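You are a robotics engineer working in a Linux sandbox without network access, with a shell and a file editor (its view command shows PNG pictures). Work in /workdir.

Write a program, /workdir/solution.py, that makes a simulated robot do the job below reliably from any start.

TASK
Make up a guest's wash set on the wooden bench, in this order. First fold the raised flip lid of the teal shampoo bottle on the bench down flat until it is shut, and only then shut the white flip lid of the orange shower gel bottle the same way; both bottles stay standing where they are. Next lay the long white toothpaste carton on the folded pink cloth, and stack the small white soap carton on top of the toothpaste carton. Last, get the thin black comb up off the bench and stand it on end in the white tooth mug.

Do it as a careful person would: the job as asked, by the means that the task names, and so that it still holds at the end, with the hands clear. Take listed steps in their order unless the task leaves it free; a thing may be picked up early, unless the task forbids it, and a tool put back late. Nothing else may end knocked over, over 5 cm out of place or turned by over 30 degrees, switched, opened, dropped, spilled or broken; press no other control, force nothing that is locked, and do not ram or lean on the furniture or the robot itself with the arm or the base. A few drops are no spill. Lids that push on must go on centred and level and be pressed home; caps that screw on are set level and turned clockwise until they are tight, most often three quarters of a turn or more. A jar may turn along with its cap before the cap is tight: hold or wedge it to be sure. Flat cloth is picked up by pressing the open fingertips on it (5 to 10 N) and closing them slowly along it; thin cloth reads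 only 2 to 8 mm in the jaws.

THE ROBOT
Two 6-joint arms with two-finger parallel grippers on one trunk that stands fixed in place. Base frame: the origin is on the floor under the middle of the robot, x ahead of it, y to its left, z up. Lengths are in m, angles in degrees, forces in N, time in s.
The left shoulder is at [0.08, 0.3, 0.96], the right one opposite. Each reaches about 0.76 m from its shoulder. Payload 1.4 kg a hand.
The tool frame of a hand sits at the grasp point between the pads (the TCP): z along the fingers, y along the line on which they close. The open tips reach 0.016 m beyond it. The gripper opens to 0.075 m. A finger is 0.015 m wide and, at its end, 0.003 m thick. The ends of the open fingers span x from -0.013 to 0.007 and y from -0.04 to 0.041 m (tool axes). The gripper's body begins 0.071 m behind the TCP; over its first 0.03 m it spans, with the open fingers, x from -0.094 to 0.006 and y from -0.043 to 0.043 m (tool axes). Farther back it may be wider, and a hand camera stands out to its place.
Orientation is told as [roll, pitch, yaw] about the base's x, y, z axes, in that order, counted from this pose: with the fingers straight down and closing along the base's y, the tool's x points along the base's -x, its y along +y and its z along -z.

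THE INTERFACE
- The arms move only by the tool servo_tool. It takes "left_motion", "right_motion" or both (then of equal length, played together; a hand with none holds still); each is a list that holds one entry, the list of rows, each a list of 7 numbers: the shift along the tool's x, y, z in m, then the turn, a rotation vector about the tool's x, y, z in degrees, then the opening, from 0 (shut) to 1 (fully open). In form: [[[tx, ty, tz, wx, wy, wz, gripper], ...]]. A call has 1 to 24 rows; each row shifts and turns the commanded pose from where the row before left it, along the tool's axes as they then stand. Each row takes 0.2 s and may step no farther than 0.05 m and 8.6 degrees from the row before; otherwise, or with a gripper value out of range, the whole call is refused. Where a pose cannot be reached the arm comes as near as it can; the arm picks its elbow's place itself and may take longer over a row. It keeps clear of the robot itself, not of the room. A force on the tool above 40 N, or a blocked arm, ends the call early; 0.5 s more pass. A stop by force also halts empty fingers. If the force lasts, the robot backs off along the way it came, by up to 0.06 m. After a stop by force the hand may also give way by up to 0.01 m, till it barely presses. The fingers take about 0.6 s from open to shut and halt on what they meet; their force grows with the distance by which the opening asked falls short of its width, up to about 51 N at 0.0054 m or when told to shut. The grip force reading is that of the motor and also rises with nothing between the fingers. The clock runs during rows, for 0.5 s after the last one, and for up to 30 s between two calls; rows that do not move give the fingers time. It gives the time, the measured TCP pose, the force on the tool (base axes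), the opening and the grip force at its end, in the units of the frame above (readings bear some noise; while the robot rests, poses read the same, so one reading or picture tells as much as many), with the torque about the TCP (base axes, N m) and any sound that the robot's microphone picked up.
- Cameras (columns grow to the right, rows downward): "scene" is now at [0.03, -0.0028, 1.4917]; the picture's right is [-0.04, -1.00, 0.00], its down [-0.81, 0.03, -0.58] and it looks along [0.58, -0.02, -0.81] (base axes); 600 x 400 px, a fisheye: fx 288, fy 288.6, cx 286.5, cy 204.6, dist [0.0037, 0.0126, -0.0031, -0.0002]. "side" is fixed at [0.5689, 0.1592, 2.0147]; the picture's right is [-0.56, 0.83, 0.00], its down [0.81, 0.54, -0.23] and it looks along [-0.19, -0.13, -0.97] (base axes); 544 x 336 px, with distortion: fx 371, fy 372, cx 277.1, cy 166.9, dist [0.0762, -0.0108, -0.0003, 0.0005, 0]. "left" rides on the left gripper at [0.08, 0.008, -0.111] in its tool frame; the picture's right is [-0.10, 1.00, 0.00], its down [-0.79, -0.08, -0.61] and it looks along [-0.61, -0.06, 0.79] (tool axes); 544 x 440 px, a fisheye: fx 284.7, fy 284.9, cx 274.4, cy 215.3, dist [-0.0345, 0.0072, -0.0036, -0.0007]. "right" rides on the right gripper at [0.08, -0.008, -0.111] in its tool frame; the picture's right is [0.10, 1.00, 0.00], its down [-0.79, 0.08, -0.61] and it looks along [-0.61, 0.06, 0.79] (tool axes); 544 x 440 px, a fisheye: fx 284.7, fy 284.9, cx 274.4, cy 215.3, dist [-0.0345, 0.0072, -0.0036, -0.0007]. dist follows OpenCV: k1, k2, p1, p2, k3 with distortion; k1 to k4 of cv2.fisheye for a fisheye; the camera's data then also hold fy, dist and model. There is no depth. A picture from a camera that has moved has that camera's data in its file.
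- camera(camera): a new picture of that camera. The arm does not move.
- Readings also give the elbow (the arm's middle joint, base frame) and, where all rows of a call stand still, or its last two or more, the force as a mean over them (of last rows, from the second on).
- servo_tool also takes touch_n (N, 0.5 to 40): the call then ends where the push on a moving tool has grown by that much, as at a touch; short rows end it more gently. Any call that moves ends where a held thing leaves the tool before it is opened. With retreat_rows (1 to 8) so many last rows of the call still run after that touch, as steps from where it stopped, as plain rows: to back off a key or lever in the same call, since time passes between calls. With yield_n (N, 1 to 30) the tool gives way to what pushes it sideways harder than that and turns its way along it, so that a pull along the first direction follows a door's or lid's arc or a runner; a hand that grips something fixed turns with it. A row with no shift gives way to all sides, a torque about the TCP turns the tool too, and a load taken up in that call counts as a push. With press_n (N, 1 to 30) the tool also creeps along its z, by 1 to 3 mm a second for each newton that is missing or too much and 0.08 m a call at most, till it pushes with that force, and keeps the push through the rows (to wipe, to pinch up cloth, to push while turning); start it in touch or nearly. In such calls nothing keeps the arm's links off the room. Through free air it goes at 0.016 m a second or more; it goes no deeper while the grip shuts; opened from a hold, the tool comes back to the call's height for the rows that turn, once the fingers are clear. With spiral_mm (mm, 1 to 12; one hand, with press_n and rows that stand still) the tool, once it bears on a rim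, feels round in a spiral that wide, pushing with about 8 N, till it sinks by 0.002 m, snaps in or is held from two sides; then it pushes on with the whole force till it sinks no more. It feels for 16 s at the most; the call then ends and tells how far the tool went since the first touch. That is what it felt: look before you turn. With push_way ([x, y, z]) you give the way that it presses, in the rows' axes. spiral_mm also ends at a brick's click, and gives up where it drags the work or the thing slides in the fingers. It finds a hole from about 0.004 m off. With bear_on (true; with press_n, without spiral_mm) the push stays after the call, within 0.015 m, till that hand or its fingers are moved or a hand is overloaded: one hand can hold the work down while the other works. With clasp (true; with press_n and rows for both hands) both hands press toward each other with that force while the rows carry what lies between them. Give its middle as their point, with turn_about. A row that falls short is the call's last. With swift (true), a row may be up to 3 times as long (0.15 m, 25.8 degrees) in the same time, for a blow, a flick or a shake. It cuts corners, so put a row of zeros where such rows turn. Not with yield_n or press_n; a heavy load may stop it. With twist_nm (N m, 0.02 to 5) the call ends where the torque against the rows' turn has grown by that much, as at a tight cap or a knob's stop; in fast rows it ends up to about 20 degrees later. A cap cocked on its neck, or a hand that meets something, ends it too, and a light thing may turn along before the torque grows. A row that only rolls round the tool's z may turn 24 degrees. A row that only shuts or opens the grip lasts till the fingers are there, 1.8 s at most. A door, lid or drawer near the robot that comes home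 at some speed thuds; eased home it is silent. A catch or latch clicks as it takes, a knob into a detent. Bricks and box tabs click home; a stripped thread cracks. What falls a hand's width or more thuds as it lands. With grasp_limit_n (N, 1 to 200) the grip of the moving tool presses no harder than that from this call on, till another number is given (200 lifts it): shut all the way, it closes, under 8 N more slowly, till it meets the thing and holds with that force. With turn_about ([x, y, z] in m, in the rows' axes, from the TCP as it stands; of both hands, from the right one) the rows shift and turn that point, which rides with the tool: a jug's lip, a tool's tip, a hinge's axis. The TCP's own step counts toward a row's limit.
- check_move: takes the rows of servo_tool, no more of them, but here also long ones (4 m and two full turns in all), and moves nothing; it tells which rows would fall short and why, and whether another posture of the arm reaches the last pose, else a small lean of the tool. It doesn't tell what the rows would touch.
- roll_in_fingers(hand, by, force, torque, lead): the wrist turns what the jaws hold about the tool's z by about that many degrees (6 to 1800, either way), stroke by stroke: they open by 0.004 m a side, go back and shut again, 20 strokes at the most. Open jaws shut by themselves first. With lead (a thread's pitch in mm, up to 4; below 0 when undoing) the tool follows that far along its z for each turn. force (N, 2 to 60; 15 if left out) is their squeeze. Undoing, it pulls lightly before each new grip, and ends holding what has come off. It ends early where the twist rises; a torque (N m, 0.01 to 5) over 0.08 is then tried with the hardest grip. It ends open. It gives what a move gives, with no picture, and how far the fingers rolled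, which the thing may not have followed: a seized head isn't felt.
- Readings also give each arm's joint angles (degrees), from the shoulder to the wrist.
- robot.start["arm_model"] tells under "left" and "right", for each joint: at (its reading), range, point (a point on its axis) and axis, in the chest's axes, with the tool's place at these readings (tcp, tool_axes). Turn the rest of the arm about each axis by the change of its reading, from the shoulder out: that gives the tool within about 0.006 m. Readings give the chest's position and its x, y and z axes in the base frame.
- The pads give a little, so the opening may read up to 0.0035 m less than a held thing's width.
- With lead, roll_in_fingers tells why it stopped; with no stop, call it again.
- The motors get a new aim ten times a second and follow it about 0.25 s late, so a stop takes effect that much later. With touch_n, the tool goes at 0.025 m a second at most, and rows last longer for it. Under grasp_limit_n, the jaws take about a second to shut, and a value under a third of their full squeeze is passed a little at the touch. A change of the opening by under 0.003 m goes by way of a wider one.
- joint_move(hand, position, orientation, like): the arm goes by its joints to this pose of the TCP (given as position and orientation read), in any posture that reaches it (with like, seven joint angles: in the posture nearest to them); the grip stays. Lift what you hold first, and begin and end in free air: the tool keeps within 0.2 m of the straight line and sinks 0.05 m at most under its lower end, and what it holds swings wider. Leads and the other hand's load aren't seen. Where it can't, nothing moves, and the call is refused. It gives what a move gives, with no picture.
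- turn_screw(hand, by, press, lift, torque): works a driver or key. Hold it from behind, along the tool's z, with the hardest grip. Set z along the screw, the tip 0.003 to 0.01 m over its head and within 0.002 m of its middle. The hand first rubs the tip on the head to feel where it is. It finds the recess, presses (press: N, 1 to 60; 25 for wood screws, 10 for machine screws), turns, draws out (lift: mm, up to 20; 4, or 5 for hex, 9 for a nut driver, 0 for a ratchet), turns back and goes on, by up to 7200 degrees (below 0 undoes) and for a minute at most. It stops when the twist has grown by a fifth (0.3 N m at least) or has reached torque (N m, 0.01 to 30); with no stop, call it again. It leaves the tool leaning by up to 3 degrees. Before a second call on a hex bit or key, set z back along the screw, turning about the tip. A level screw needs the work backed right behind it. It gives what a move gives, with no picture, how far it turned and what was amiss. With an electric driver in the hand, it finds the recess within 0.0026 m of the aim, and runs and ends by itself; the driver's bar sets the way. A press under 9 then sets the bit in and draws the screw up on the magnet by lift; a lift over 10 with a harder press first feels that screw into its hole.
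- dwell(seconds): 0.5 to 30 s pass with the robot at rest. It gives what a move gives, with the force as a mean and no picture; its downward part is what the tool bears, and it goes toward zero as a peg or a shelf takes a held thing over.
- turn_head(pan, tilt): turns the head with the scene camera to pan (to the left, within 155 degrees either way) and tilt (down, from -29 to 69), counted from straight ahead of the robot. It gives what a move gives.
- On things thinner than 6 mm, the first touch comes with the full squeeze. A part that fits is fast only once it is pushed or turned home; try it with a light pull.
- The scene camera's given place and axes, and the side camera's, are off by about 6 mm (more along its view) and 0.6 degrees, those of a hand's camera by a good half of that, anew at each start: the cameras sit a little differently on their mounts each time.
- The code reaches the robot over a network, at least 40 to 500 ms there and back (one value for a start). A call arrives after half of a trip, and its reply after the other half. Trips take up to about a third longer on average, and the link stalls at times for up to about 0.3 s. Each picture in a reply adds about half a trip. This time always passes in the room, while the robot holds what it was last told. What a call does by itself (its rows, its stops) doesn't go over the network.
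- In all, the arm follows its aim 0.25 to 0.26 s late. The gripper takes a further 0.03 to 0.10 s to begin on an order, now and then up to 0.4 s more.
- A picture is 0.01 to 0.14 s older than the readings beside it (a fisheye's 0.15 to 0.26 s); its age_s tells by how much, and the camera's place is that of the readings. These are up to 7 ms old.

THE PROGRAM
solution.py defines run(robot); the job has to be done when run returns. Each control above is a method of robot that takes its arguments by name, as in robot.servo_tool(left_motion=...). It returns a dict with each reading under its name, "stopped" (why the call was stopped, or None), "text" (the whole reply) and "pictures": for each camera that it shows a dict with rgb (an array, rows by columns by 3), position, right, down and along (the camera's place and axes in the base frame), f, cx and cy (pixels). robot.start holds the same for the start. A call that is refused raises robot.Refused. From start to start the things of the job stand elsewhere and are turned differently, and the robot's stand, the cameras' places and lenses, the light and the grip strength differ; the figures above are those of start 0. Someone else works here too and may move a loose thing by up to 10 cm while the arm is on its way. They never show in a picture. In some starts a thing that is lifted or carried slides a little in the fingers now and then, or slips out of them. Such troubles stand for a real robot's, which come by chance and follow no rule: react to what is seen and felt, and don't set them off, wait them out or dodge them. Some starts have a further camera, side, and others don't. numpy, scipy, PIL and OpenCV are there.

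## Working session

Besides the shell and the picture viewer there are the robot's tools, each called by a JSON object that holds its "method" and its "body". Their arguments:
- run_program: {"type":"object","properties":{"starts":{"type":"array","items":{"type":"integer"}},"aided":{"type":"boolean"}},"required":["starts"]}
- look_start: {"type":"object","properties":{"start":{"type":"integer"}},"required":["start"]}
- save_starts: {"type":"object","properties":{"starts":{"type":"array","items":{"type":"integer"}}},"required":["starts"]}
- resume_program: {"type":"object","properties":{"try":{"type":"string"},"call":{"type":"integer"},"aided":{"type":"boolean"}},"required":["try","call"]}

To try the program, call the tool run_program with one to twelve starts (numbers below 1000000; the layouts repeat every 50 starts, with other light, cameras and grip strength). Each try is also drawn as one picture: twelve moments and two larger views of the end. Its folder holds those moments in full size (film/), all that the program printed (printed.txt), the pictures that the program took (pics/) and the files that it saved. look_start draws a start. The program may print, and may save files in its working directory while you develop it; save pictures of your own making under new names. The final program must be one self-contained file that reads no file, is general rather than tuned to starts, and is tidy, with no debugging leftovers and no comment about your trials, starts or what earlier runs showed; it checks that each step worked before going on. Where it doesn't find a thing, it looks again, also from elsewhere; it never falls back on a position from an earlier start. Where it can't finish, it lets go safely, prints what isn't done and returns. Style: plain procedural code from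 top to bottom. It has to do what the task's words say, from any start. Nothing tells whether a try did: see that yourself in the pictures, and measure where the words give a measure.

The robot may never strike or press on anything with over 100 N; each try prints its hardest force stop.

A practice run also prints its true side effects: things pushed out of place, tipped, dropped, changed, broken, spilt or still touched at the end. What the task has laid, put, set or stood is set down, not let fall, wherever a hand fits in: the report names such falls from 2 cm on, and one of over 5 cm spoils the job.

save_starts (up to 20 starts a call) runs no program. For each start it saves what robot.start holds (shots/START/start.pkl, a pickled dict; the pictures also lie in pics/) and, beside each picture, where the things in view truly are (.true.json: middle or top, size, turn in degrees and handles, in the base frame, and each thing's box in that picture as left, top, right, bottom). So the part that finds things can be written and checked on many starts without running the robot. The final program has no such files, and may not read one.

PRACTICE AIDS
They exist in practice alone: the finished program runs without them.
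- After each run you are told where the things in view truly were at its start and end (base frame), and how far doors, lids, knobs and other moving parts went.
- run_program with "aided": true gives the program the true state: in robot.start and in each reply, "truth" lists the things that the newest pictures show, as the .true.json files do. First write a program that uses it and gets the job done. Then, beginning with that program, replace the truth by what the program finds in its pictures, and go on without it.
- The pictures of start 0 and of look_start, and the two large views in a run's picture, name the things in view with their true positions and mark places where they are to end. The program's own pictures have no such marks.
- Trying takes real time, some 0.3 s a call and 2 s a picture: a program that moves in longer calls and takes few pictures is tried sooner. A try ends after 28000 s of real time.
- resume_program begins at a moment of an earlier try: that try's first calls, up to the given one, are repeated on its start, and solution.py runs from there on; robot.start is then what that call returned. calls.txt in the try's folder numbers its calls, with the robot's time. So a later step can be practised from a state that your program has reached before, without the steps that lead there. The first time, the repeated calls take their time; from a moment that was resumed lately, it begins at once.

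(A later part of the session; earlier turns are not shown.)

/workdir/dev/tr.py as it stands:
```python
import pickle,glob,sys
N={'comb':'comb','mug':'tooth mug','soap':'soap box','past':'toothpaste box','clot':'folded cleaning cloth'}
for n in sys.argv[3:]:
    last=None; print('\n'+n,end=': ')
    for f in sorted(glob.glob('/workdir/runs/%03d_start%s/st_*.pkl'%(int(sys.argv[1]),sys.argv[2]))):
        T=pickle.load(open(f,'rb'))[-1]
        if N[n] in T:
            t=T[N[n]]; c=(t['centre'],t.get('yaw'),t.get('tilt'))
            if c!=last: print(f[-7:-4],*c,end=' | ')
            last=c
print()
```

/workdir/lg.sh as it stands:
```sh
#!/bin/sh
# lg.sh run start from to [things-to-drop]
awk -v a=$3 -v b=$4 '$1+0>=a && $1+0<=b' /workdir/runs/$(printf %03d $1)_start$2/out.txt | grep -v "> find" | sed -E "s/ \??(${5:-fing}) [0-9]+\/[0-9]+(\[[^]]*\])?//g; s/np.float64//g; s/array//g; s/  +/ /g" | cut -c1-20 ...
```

{"method": "run_program", "body": {"starts": [54,58,60,61,62,63,64,65], "aided": true}}

```text
start 54: the program ran to its end; ended at 335 s after 160 calls; force stops 0; side effects: none; picture: runs/028_start54/film.png
truly, at the start (base frame, m): shampoo bottle flip lid middle [0.478, -0.25, 1.064], turned to 110.0 degrees (shut 0.0, open 150.0); shower gel bottle flip lid middle [0.48, -0.13, 1.044], turned to 110.0 degrees (shut 0.0, open 150.0); toothpaste box middle [0.615, 0.243, 0.869], turned 152.0 degrees; folded cleaning cloth middle [0.565, 0.049, 0.86], turned -169.0 degrees; soap box middle [0.415, 0.05, 0.867], turned 90.0 degrees; comb middle [0.414, -0.242, 0.852], turned 86.0 degrees; tooth mug middle [0.589, -0.302, 0.9], turned 5.0 degrees; shampoo bottle middle [0.51, -0.25, 0.947], turned 90.0 degrees; shower gel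 bottle middle [0.51, -0.13, 0.938], turned 90.0 degrees; cleaning cupboard drawer middle [0.681, 0.34, 0.729], slid to 0.0 (shut 0.0, open 0.575); soap pump head middle [0.71, -0.26, 0.864], slid to -0.0 (shut 0.0, open 0.012); face cloth middle [0.783, 0.457, 0.853], its own corners [[0.916, 0.33, 0.854], [0.911, 0.58, 0.853], [0.659, 0.578, 0.854], [0.664, 0.329, 0.853]], 100% lying open; soap refill bottle middle [0.81, 0.21, 0.951], turned -100.0 degrees; soap pump middle [0.742, -0.191, 0.866], turned -30.0 degrees; right soap cupboard door middle [0.437, -0.284, 0.461], turned to 0.0 degrees (shut 0.0, open 108.0)
truly, at the end (base frame, m): shampoo bottle flip lid middle [0.51, -0.25, 1.05], turned to -0.0 degrees (shut 0.0, open 150.0); shower gel bottle flip lid middle [0.51, -0.13, 1.03], turned to -0.0 degrees (shut 0.0, open 150.0); toothpaste box middle [0.565, 0.047, 0.889], turned 152.0 degrees; folded cleaning cloth middle [0.565, 0.049, 0.86], turned -169.0 degrees; soap box middle [0.57, 0.048, 0.925], turned 153.0 degrees; comb middle [0.576, -0.315, 0.941], turned 44.0 degrees; tooth mug middle [0.589, -0.302, 0.9], turned 6.0 degrees
truly, parts that move: shampoo bottle flip lid turns from 0 (shut) to 150 (open) degrees: 110 at the start, -0 to 110 on the way, -0 at the end; shower gel bottle flip lid turns from 0 (shut) to 150 (open) degrees: 110 at the start, -0 to 110 on the way, -0 at the end; cleaning cupboard drawer slides from 0 (shut) to 575 (open) mm: 0 at the start, 0 to 0 on the way, 0 at the end; soap pump head slides from 0 (shut) to 12 (open) mm: -0 at the start, -0 to -0 on the way, -0 at the end; right soap cupboard door turns from 0 (shut) to 108 (open) degrees: 0 at the start, 0 to 0 on the way, 0 at the end; left soap cupboard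 door turns from 0 (shut) to 108 (open) degrees: 0 at the start, 0 to 0 on the way, 0 at the end
The wash set is made up.

start 58: the program ran to its end; ended at 377 s after 170 calls; force stops 0; side effects: none; picture: runs/028_start58/film.png
truly, at the start (base frame, m): shampoo bottle flip lid middle [0.478, -0.15, 1.064], turned to 110.0 degrees (shut 0.0, open 150.0); shower gel bottle flip lid middle [0.48, -0.03, 1.044], turned to 110.0 degrees (shut 0.0, open 150.0); toothpaste box middle [0.589, 0.355, 0.869], turned 20.0 degrees; folded cleaning cloth middle [0.623, 0.184, 0.86], turned 93.0 degrees; soap box middle [0.415, 0.15, 0.867], turned 90.0 degrees; comb middle [0.401, -0.043, 0.852], turned 96.0 degrees; tooth mug middle [0.547, -0.268, 0.9], turned -10.0 degrees; shampoo bottle middle [0.51, -0.15, 0.947], turned 90.0 degrees; shower gel bottle middle [0.51, -0.03, 0.938], turned 90.0 degrees; sponge middle [0.72, -0.39, 0.866]; soap pump head middle [0.71, -0.16, 0.864], slid to -0.0 (shut 0.0, open 0.012); cleaning cupboard drawer middle [0.681, 0.44, 0.729], slid to 0.0 (shut 0.0, open 0.575); soap pump middle [0.742, -0.091, 0.866], turned -30.0 degrees; soap refill bottle middle [0.81, 0.31, 0.951], turned -100.0 degrees; top drawer chest drawer middle [0.681, -0.56, 0.728], slid to 0.0 (shut 0.0, open 0.575); soap bottle middle [0.72, 0.03, 0.906], turned -90.0 degrees
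truly, at the end (base frame, m): shampoo bottle flip lid middle [0.51, -0.15, 1.05], turned to -0.0 degrees (shut 0.0, open 150.0); shower gel bottle flip lid middle [0.51, -0.03, 1.03], turned to -0.0 degrees (shut 0.0, open 150.0); toothpaste box middle [0.623, 0.184, 0.889], turned -7.0 degrees; folded cleaning cloth middle [0.624, 0.182, 0.86], turned 95.0 degrees; soap box middle [0.625, 0.183, 0.925], turned 173.0 degrees; comb middle [0.564, -0.264, 0.941], turned 13.0 degrees; tooth mug middle [0.547, -0.268, 0.9], turned -10.0 degrees
truly, parts that move: shampoo bottle flip lid turns from 0 (shut) to 150 (open) degrees: 110 at the start, -0 to 110 on the way, -0 at the end; shower gel bottle flip lid turns from 0 (shut) to 150 (open) degrees: 110 at the start, -0 to 110 on the way, -0 at the end; soap pump head slides from 0 (shut) to 12 (open) mm: -0 at the start, -0 to -0 on the way, -0 at the end; cleaning cupboard drawer slides from 0 (shut) to 575 (open) mm: 0 at the start, 0 to 0 on the way, 0 at the end; top drawer chest drawer slides from 0 (shut) to 575 (open) mm: 0 at the start, 0 to 0 on the way, 0 at the end; right soap cupboard door turns from 0 (shut) to 108 (open) degrees: 0 at the start, 0 to 0 on the way, 0 at the end; left soap cupboard door turns from 0 (shut) to 108 (open) degrees: 0 at the start, 0 to 0 on the way, 0 at the end
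Trouble at 58 stopped in row 9 (left hand): the held thing left the tool; the commanded pose is now the measured one
Trouble at 103 lost the soap carton
The wash set is made up.

start 60: the program ran to its end; ended at 360 s after 185 calls; force stops 0; side effects: none; picture: runs/028_start60/film.png
truly, at the start (base frame, m): shampoo bottle flip lid middle [0.478, -0.2, 1.064], turned to 110.0 degrees (shut 0.0, open 150.0); shower gel bottle flip lid middle [0.48, -0.08, 1.044], turned to 110.0 degrees (shut 0.0, open 150.0); toothpaste box middle [0.499, 0.382, 0.869], turned 123.0 degrees; folded cleaning cloth middle [0.619, 0.153, 0.86], turned 122.0 degrees; soap box middle [0.403, 0.078, 0.867], turned 89.0 degrees; comb middle [0.409, -0.169, 0.852], turned 82.0 degrees; tooth mug middle [0.625, -0.393, 0.9], turned 82.0 degrees; shampoo bottle middle [0.51, -0.2, 0.947], turned 90.0 degrees; shower gel bottle middle [0.51, -0.08, 0.938], turned 90.0 degrees; soap pump head middle [0.71, -0.21, 0.864], slid to -0.0 (shut 0.0, open 0.012); cleaning cupboard drawer middle [0.681, 0.39, 0.729], slid to 0.0 (shut 0.0, open 0.575); sponge middle [0.72, -0.44, 0.866]; soap pump middle [0.742, -0.141, 0.866], turned -30.0 degrees; soap refill bottle middle [0.81, 0.26, 0.951], turned -100.0 degrees; soap bottle middle [0.72, -0.02, 0.906], turned -90.0 degrees; right soap cupboard door middle [0.437, -0.234, 0.461], turned to 0.0 degrees (shut 0.0, open 108.0)
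truly, at the end (base frame, m): shampoo bottle flip lid middle [0.51, -0.2, 1.05], turned to -0.0 degrees (shut 0.0, open 150.0); shower gel bottle flip lid middle [0.51, -0.08, 1.03], turned to -0.0 degrees (shut 0.0, open 150.0); toothpaste box middle [0.616, 0.153, 0.889], turned 161.0 degrees; folded cleaning cloth middle [0.619, 0.153, 0.86], turned 122.0 degrees; soap box middle [0.617, 0.154, 0.925], turned 160.0 degrees; comb middle [0.611, -0.404, 0.941], turned 38.0 degrees; tooth mug middle [0.625, -0.393, 0.9], turned 82.0 degrees
truly, parts that move: shampoo bottle flip lid turns from 0 (shut) to 150 (open) degrees: 110 at the start, -0 to 110 on the way, -0 at the end; shower gel bottle flip lid turns from 0 (shut) to 150 (open) degrees: 110 at the start, -0 to 110 on the way, -0 at the end; soap pump head slides from 0 (shut) to 12 (open) mm: -0 at the start, -0 to -0 on the way, -0 at the end; cleaning cupboard drawer slides from 0 (shut) to 575 (open) mm: 0 at the start, 0 to 0 on the way, 0 at the end; right soap cupboard door turns from 0 (shut) to 108 (open) degrees: 0 at the start, 0 to 0 on the way, 0 at the end; top drawer chest drawer slides from 0 (shut) to 575 (open) mm: 0 at the start, 0 to 0 on the way, 0 at the end; left soap cupboard door turns from 0 (shut) to 108 (open) degrees: 0 at the start, 0 to 0 on the way, 0 at the end; pump sleeve turns from 0 (shut) to 360 (open) degrees: 0 at the start, 0 to 0 on the way, 0 at the end
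Trouble at 95 stopped in row 9 (left hand): the held thing left the tool; the commanded pose is now the measured one
Trouble at 147 stopped in row 11 (right hand): the held thing left the tool; the commanded pose is now the measured one
The wash set is made up.

start 61: the program ran to its end; ended at 368 s after 177 calls; force stops 0; side effects: none; picture: runs/028_start61/film.png
truly, at the start (base frame, m): shampoo bottle flip lid middle [0.578, -0.15, 1.064], turned to 110.0 degrees (shut 0.0, open 150.0); shower gel bottle flip lid middle [0.58, -0.03, 1.044], turned to 110.0 degrees (shut 0.0, open 150.0); toothpaste box middle [0.581, 0.401, 0.869], turned 170.0 degrees; folded cleaning cloth middle [0.716, 0.181, 0.86], turned -74.0 degrees; soap box middle [0.515, 0.15, 0.867], turned 90.0 degrees; comb middle [0.523, -0.045, 0.852], turned 105.0 degrees; tooth mug middle [0.558, -0.301, 0.9], turned -170.0 degrees; shampoo bottle middle [0.61, -0.15, 0.947], turned 90.0 degrees; shower gel bottle middle [0.61, -0.03, 0.938], turned 90.0 degrees; sponge middle [0.82, -0.39, 0.866]; soap pump head middle [0.81, -0.16, 0.864], slid to -0.0 (shut 0.0, open 0.012); cleaning cupboard drawer middle [0.781, 0.44, 0.729], slid to 0.0 (shut 0.0, open 0.575)
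truly, at the end (base frame, m): shampoo bottle flip lid middle [0.61, -0.15, 1.05], turned to -0.0 degrees (shut 0.0, open 150.0); shower gel bottle flip lid middle [0.61, -0.03, 1.03], turned to -0.0 degrees (shut 0.0, open 150.0); toothpaste box middle [0.721, 0.182, 0.889], turned 157.0 degrees; folded cleaning cloth middle [0.716, 0.181, 0.86], turned -74.0 degrees; soap box middle [0.715, 0.188, 0.925], turned 167.0 degrees; comb middle [0.547, -0.287, 0.941], turned 128.0 degrees; tooth mug middle [0.559, -0.302, 0.9], turned -169.0 degrees; hand towel middle [-0.198, 0.782, 1.02], its own corners [[-0.342, 0.766, 0.868], [-0.057, 0.769, 0.871], [-0.061, 0.801, 0.898], [-0.338, 0.792, 0.9]], 7% lying open
truly, parts that move: shampoo bottle flip lid turns from 0 (shut) to 150 (open) degrees: 110 at the start, -0 to 110 on the way, -0 at the end; shower gel bottle flip lid turns from 0 (shut) to 150 (open) degrees: 110 at the start, -0 to 110 on the way, -0 at the end; soap pump head slides from 0 (shut) to 12 (open) mm: -0 at the start, -0 to -0 on the way, -0 at the end; cleaning cupboard drawer slides from 0 (shut) to 575 (open) mm: 0 at the start, 0 to 0 on the way, 0 at the end; left soap cupboard door turns from 0 (shut) to 108 (open) degrees: 0 at the start, 0 to 0 on the way, 0 at the end
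The wash set is made up.

start 62: the program ran to its end; ended at 359 s after 164 calls; force stops 0; side effects: none; picture: runs/028_start62/film.png
truly, at the start (base frame, m): shampoo bottle flip lid middle [0.578, -0.15, 1.064], turned to 110.0 degrees (shut 0.0, open 150.0); shower gel bottle flip lid middle [0.58, -0.03, 1.044], turned to 110.0 degrees (shut 0.0, open 150.0); toothpaste box middle [0.67, 0.401, 0.869], turned 113.0 degrees; folded cleaning cloth middle [0.702, 0.183, 0.86], turned 8.0 degrees; soap box middle [0.515, 0.15, 0.867], turned 90.0 degrees; comb middle [0.535, -0.089, 0.852], turned 91.0 degrees; tooth mug middle [0.535, -0.375, 0.9], turned -10.0 degrees; shampoo bottle middle [0.61, -0.15, 0.947], turned 90.0 degrees; shower gel bottle middle [0.61, -0.03, 0.938], turned 90.0 degrees; sponge middle [0.82, -0.39, 0.866]; soap pump head middle [0.81, -0.16, 0.864], slid to -0.0 (shut 0.0, open 0.012); cleaning cupboard drawer middle [0.781, 0.44, 0.729], slid to 0.0 (shut 0.0, open 0.575)
truly, at the end (base frame, m): shampoo bottle flip lid middle [0.61, -0.15, 1.05], turned to -0.0 degrees (shut 0.0, open 150.0); shower gel bottle flip lid middle [0.61, -0.03, 1.03], turned to -0.0 degrees (shut 0.0, open 150.0); toothpaste box middle [0.707, 0.181, 0.889], turned 155.0 degrees; folded cleaning cloth middle [0.702, 0.183, 0.86], turned 8.0 degrees; soap box middle [0.697, 0.185, 0.925], turned 164.0 degrees; comb middle [0.518, -0.384, 0.941], turned 30.0 degrees; tooth mug middle [0.535, -0.375, 0.9], turned -10.0 degrees; hand towel middle [-0.198, 0.782, 1.02], its own corners [[-0.342, 0.766, 0.868], [-0.057, 0.769, 0.871], [-0.061, 0.801, 0.898], [-0.338, 0.792, 0.9]], 7% lying open
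truly, parts that move: shampoo bottle flip lid turns from 0 (shut) to 150 (open) degrees: 110 at the start, -0 to 110 on the way, -0 at the end; shower gel bottle flip lid turns from 0 (shut) to 150 (open) degrees: 110 at the start, -0 to 110 on the way, -0 at the end; soap pump head slides from 0 (shut) to 12 (open) mm: -0 at the start, -0 to -0 on the way, -0 at the end; cleaning cupboard drawer slides from 0 (shut) to 575 (open) mm: 0 at the start, 0 to 0 on the way, 0 at the end; left soap cupboard door turns from 0 (shut) to 108 (open) degrees: 0 at the start, 0 to 0 on the way, 0 at the end; right soap cupboard door turns from 0 (shut) to 108 (open) degrees: 0 at the start, 0 to 0 on the way, 0 at the end; top drawer chest drawer slides from 0 (shut) to 575 (open) mm: 0 at the start, 0 to 0 on the way, 0 at the end
Trouble at 62 the fingers came down on something
The wash set is made up.

start 63: the program ran to its end; ended at 284 s after 137 calls; force stops 0; side effects: none; picture: runs/028_start63/film.png
truly, at the start (base frame, m): shampoo bottle flip lid middle [0.478, -0.15, 1.064], turned to 110.0 degrees (shut 0.0, open 150.0); shower gel bottle flip lid middle [0.48, -0.03, 1.044], turned to 110.0 degrees (shut 0.0, open 150.0); toothpaste box middle [0.455, 0.408, 0.869], turned -101.0 degrees; folded cleaning cloth middle [0.567, 0.181, 0.86], turned 84.0 degrees; soap box middle [0.415, 0.15, 0.867], turned 90.0 degrees; comb middle [0.42, -0.07, 0.852], turned 90.0 degrees; tooth mug middle [0.561, -0.309, 0.9], turned 138.0 degrees; shampoo bottle middle [0.51, -0.15, 0.947], turned 90.0 degrees; shower gel bottle middle [0.51, -0.03, 0.938], turned 90.0 degrees; sponge middle [0.72, -0.39, 0.866]; soap pump head middle [0.71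, -0.16, 0.864], slid to -0.0 (shut 0.0, open 0.012); cleaning cupboard drawer middle [0.681, 0.44, 0.729], slid to 0.0 (shut 0.0, open 0.575); soap pump middle [0.742, -0.091, 0.866], turned -30.0 degrees; top drawer chest drawer middle [0.681, -0.56, 0.728], slid to 0.0 (shut 0.0, open 0.575); soap refill bottle middle [0.81, 0.31, 0.951], turned -100.0 degrees; soap bottle middle [0.72, 0.03, 0.906], turned -90.0 degrees
truly, at the end (base frame, m): shampoo bottle flip lid middle [0.51, -0.15, 1.05], turned to -0.0 degrees (shut 0.0, open 150.0); shower gel bottle flip lid middle [0.51, -0.03, 1.03], turned to -0.0 degrees (shut 0.0, open 150.0); toothpaste box middle [0.568, 0.181, 0.889], turned 164.0 degrees; folded cleaning cloth middle [0.567, 0.181, 0.86], turned 84.0 degrees; soap box middle [0.56, 0.184, 0.925], turned 165.0 degrees; comb middle [0.578, -0.302, 0.941], turned -157.0 degrees; tooth mug middle [0.561, -0.309, 0.9], turned 138.0 degrees
truly, parts that move: shampoo bottle flip lid turns from 0 (shut) to 150 (open) degrees: 110 at the start, -0 to 110 on the way, -0 at the end; shower gel bottle flip lid turns from 0 (shut) to 150 (open) degrees: 110 at the start, -0 to 110 on the way, -0 at the end; soap pump head slides from 0 (shut) to 12 (open) mm: -0 at the start, -0 to -0 on the way, -0 at the end; cleaning cupboard drawer slides from 0 (shut) to 575 (open) mm: 0 at the start, 0 to 0 on the way, 0 at the end; top drawer chest drawer slides from 0 (shut) to 575 (open) mm: 0 at the start, 0 to 0 on the way, 0 at the end; right soap cupboard door turns from 0 (shut) to 108 (open) degrees: 0 at the start, 0 to 0 on the way, 0 at the end; pump sleeve turns from 0 (shut) to 360 (open) degrees: -0 at the start, -0 to -0 on the way, -0 at the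 end; left soap cupboard door turns from 0 (shut) to 108 (open) degrees: 0 at the start, 0 to 0 on the way, 0 at the end
The wash set is made up.

start 64: the program ran to its end; ended at 323 s after 147 calls; force stops 0; side effects: none; picture: runs/028_start64/film.png
truly, at the start (base frame, m): shampoo bottle flip lid middle [0.478, -0.1, 1.064], turned to 110.0 degrees (shut 0.0, open 150.0); shower gel bottle flip lid middle [0.48, 0.02, 1.044], turned to 110.0 degrees (shut 0.0, open 150.0); toothpaste box middle [0.499, 0.462, 0.869], turned -3.0 degrees; folded cleaning cloth middle [0.597, 0.311, 0.86], turned 101.0 degrees; soap box middle [0.415, 0.2, 0.867], turned 90.0 degrees; comb middle [0.423, -0.049, 0.852], turned -93.0 degrees; tooth mug middle [0.519, -0.332, 0.9], turned 80.0 degrees; shampoo bottle middle [0.51, -0.1, 0.947], turned 90.0 degrees; shower gel bottle middle [0.51, 0.02, 0.938], turned 90.0 degrees; cleaning cupboard drawer middle [0.681, 0.49, 0.729], slid to 0.0 (shut 0.0, open 0.575); soap bottle middle [0.72, 0.08, 0.906], turned -90.0 degrees; sponge middle [0.72, -0.34, 0.866]; soap refill bottle middle [0.81, 0.36, 0.951], turned -100.0 degrees; soap pump head middle [0.71, -0.11, 0.864], slid to -0.0 (shut 0.0, open 0.012); bottle cap middle [0.81, 0.36, 1.048], turned -100.0 degrees
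truly, at the end (base frame, m): shampoo bottle flip lid middle [0.51, -0.1, 1.05], turned to -0.0 degrees (shut 0.0, open 150.0); shower gel bottle flip lid middle [0.51, 0.02, 1.03], turned to -0.0 degrees (shut 0.0, open 150.0); toothpaste box middle [0.597, 0.312, 0.889], turned -9.0 degrees; folded cleaning cloth middle [0.597, 0.311, 0.86], turned 101.0 degrees; soap box middle [0.599, 0.312, 0.925], turned 171.0 degrees; comb middle [0.537, -0.326, 0.941], turned 19.0 degrees; tooth mug middle [0.519, -0.332, 0.9], turned 80.0 degrees
truly, parts that move: shampoo bottle flip lid turns from 0 (shut) to 150 (open) degrees: 110 at the start, -0 to 110 on the way, -0 at the end; shower gel bottle flip lid turns from 0 (shut) to 150 (open) degrees: 110 at the start, -0 to 110 on the way, -0 at the end; cleaning cupboard drawer slides from 0 (shut) to 575 (open) mm: 0 at the start, 0 to 0 on the way, 0 at the end; soap pump head slides from 0 (shut) to 12 (open) mm: -0 at the start, -0 to -0 on the way, -0 at the end; left soap cupboard door turns from 0 (shut) to 108 (open) degrees: 0 at the start, 0 to 0 on the way, 0 at the end; right soap cupboard door turns from 0 (shut) to 108 (open) degrees: 0 at the start, 0 to 0 on the way, 0 at the end; top drawer chest drawer slides from 0 (shut) to 575 (open) mm: 0 at the start, 0 to 0 on the way, 0 at the end
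The wash set is made up.

start 65: the program ran to its end; ended at 391 s after 167 calls; force stops 0; side effects: none; picture: runs/028_start65/film.png
truly, at the start (base frame, m): shampoo bottle flip lid middle [0.578, -0.15, 1.064], turned to 110.0 degrees (shut 0.0, open 150.0); shower gel bottle flip lid middle [0.58, -0.03, 1.044], turned to 110.0 degrees (shut 0.0, open 150.0); toothpaste box middle [0.657, 0.41, 0.869], turned -122.0 degrees; folded cleaning cloth middle [0.709, 0.186, 0.86], turned -60.0 degrees; soap box middle [0.515, 0.15, 0.867], turned 90.0 degrees; comb middle [0.525, -0.091, 0.852], turned -81.0 degrees; tooth mug middle [0.53, -0.343, 0.9], turned 4.0 degrees; shampoo bottle middle [0.61, -0.15, 0.947], turned 90.0 degrees; shower gel bottle middle [0.61, -0.03, 0.938], turned 90.0 degrees; sponge middle [0.82, -0.39, 0.866]; soap pump head middle [0.81, -0.16, 0.864], slid to -0.0 (shut 0.0, open 0.012); cleaning cupboard drawer middle [0.781, 0.44, 0.729], slid to 0.0 (shut 0.0, open 0.575)
truly, at the end (base frame, m): shampoo bottle flip lid middle [0.61, -0.15, 1.05], turned to -0.0 degrees (shut 0.0, open 150.0); shower gel bottle flip lid middle [0.61, -0.03, 1.03], turned to -0.0 degrees (shut 0.0, open 150.0); toothpaste box middle [0.713, 0.185, 0.889], turned 160.0 degrees; folded cleaning cloth middle [0.709, 0.186, 0.86], turned -60.0 degrees; soap box middle [0.705, 0.187, 0.925], turned 158.0 degrees; comb middle [0.516, -0.354, 0.941], turned -143.0 degrees; tooth mug middle [0.53, -0.343, 0.9], turned 4.0 degrees; hand towel middle [-0.198, 0.782, 1.02], its own corners [[-0.342, 0.766, 0.868], [-0.057, 0.769, 0.871], [-0.061, 0.801, 0.898], [-0.338, 0.792, 0.9]], 7% lying open
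truly, parts that move: shampoo bottle flip lid turns from 0 (shut) to 150 (open) degrees: 110 at the start, -0 to 110 on the way, -0 at the end; shower gel bottle flip lid turns from 0 (shut) to 150 (open) degrees: 110 at the start, -0 to 110 on the way, -0 at the end; soap pump head slides from 0 (shut) to 12 (open) mm: -0 at the start, -0 to -0 on the way, -0 at the end; cleaning cupboard drawer slides from 0 (shut) to 575 (open) mm: 0 at the start, 0 to 0 on the way, 0 at the end; pump sleeve turns from 0 (shut) to 360 (open) degrees: -0 at the start, -0 to -0 on the way, -0 at the end; left soap cupboard door turns from 0 (shut) to 108 (open) degrees: 0 at the start, 0 to 0 on the way, 0 at the end; right soap cupboard door turns from 0 (shut) to 108 (open) degrees: 0 at the start, 0 to 0 on the way, 0 at the end; top drawer chest drawer slides from 0 (shut) to 575 (open) mm: 0 at the start, 0 to 0 on the way, 0 at the end
The wash set is made up.
```

```bash
cd /workdir && cp -r src src_bak6 && cmp solution.py /tmp/sol_dev.py && echo same; ./lg.sh 28 62 52 76 'teal|oran|fing|clot|comb|soap|mug' | grep -v free_path; python dev/tr.py 28 62 past | cut -c1-500
```

```text
same
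 53 look l f1 past 74/77[0 -6 0 -0d] 
 56 = settle (([2.2, 0.1, 3.3]), (0.5))
 57 look l f1 past 86/88[-0 -6 0 -0d] 
 60 = settle (([ 0.8, -0.1, 0.6]), (0.3))
 62 TROUBLE the fingers came down on something ['lay_carton', 'transfer', 'pick_up']
 62 # g
 62 > clear_hands
 64 # -> None cpu 0
 64 # lay_carton toothpaste carton
 65 look s f5 past 33/37[-0 -6 0 -0d] 
 65 > pick_up past
 65 = plan_transfer [67. 39.5] -67: 11.8 left x-30 yaw12 roll24 lean48 False
 66 = set_fingers l 0.075 -> 0.0750
 68 look l f1 past 74/77[-1 -6 0 -0d] 
 69 = settle (([ 0.1, -0.5, 1.6]), (0.1))
 70 look l f1 past 84/88[-1 -6 0 -0d] 
 71 = settle (([ 0.5, -0. , -0.7]), (0.2))
 74 = set_fingers l 0.000 -> 0.0456

past: 006 [0.67, 0.401, 0.869] 113.0 0 | 079 [0.683, 0.403, 0.89] 123.0 12 | 081 [0.705, 0.178, 0.921] 154.0 4 | 091 [0.707, 0.181, 0.889] 155.0 0 | 
```

```bash
cd /workdir && ./lg.sh 28 58 55 66 'teal|oran|fing|comb|soap|mug' | grep -v free_path; ./lg.sh 28 58 96 112 'teal|oran|fing|comb|clot|mug' | grep -v free_path;  python dev/tr.py 28 58 past soap | cut -c1-600; python dev/tr.py 28 60 soap comb | cut -c1-600
```

```text
 56 = settle (([-0.2, 1.1, -0.6]), (0.3))
 57 look l f2 clot 61/62[-9 5 -0 1d] past 69/76[-9 5 1 0d] 
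 57 > set_down left past
 58 !! servo_tool stopped stopped in row 9 (left hand): the held thing left the tool; the commanded pose is now the measured one heard None
 58 TROUBLE stopped in row 9 (left hand): the held thing left the tool; the commanded pose is now the measured one ['lay_carton', 'transfer', 'set_down', 'travel', 'follow']
 58 # g
 58 > clear_hands
 59 = set_fingers l 0.000 -> 0.0000
 60 = set_fingers l 0.075 -> 0.0749
 62 # -> None cpu 0
 62 # lay_carton toothpaste carton
 63 look s f4 clot 35/36[-9 5 -0 1d] past 32/37[-8 4 0 1d] 
 63 > pick_up past
 63 = plan_transfer [60.3 29.4] 8: 6.4 left x-15 yaw-0 roll-16 lean35 False
 64 = set_fingers l 0.075 -> 0.0749
 66 look l f5 clot 69/69[-8 5 -0 1d] past 67/79[-8 3 1 0d] 
 96 look l f1 past 38/39[-8 5 2 1d] soap 19/20[-8 2 -0 1d] 
 98 = settle (([-1.4, -0.8, -1.2]), (0.6))
 99 look l f1 past 32/36[-8 5 1 1d] soap 38/41[-8 2 -0 1d] 
 99 = settle (([-1.1, 0.8, -0.8]), (0.3))
102 = set_fingers l 0.000 -> 0.0609
103 TROUBLE lost the soap carton ['lay_carton', 'transfer', 'pick_up', 'glide', 'follow']
103 # g
103 > clear_hands
104 !! servo_tool stopped stopped in row 1 (left hand): the held thing left the tool; the commanded pose is now the measured one heard None
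105 = set_fingers l 0.000 -> 0.0000
106 = set_fingers l 0.075 -> 0.0749
109 # -> None cpu 0
109 # lay_carton soap carton
110 look s f2 past 32/37[-8 5 1 1d] soap 31/31[-7 3 -2 1d] 
110 > pick_up soap
110 = plan_transfer [40.5 15.2] -89: 0.8 left x0 yaw-0 roll0 lean42 False
111 = set_fingers l 0.075 -> 0.0749

past: 006 [0.589, 0.355, 0.869] 20.0 0 | 057 [0.59, 0.356, 0.899] 20.0 0 | 063 [0.611, 0.291, 0.869] 7.0 0 | 077 [0.61, 0.287, 0.899] 7.0 9 | 079 [0.622, 0.185, 0.922] -6.0 1 | 089 [0.623, 0.184, 0.889] -7.0 0 | 
soap: 006 [0.415, 0.15, 0.867] 90.0 0 | 110 [0.412, 0.149, 0.867] 90.0 0 | 122 [0.411, 0.148, 0.897] 90.0 0 | 124 [0.624, 0.186, 0.959] 173.0 0 | 125 [0.624, 0.185, 0.959] 173.0 0 | 134 [0.625, 0.183, 0.925] 173.0 0 | 

soap: 006 [0.403, 0.078, 0.867] 89.0 0 | 094 [0.402, 0.078, 0.899] 89.0 0 | 100 [0.493, 0.097, 0.867] 93.0 0 | 114 [0.493, 0.096, 0.893] 93.0 1 | 116 [0.615, 0.149, 0.958] 160.0 4 | 127 [0.617, 0.154, 0.925] 160.0 0 | 
comb: 006 [0.409, -0.169, 0.852] 82.0 0 | 146 [0.407, -0.166, 0.878] 84.0 1 | 152 [0.453, -0.248, 0.852] 96.0 0 | 170 [0.452, -0.247, 0.879] 98.0 1 | 173 [0.625, -0.396, 1.067] 78.0 90 | 174 [0.625, -0.396, 1.068] 78.0 90 | 184 [0.611, -0.404, 0.941] 38.0 112 | 
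```

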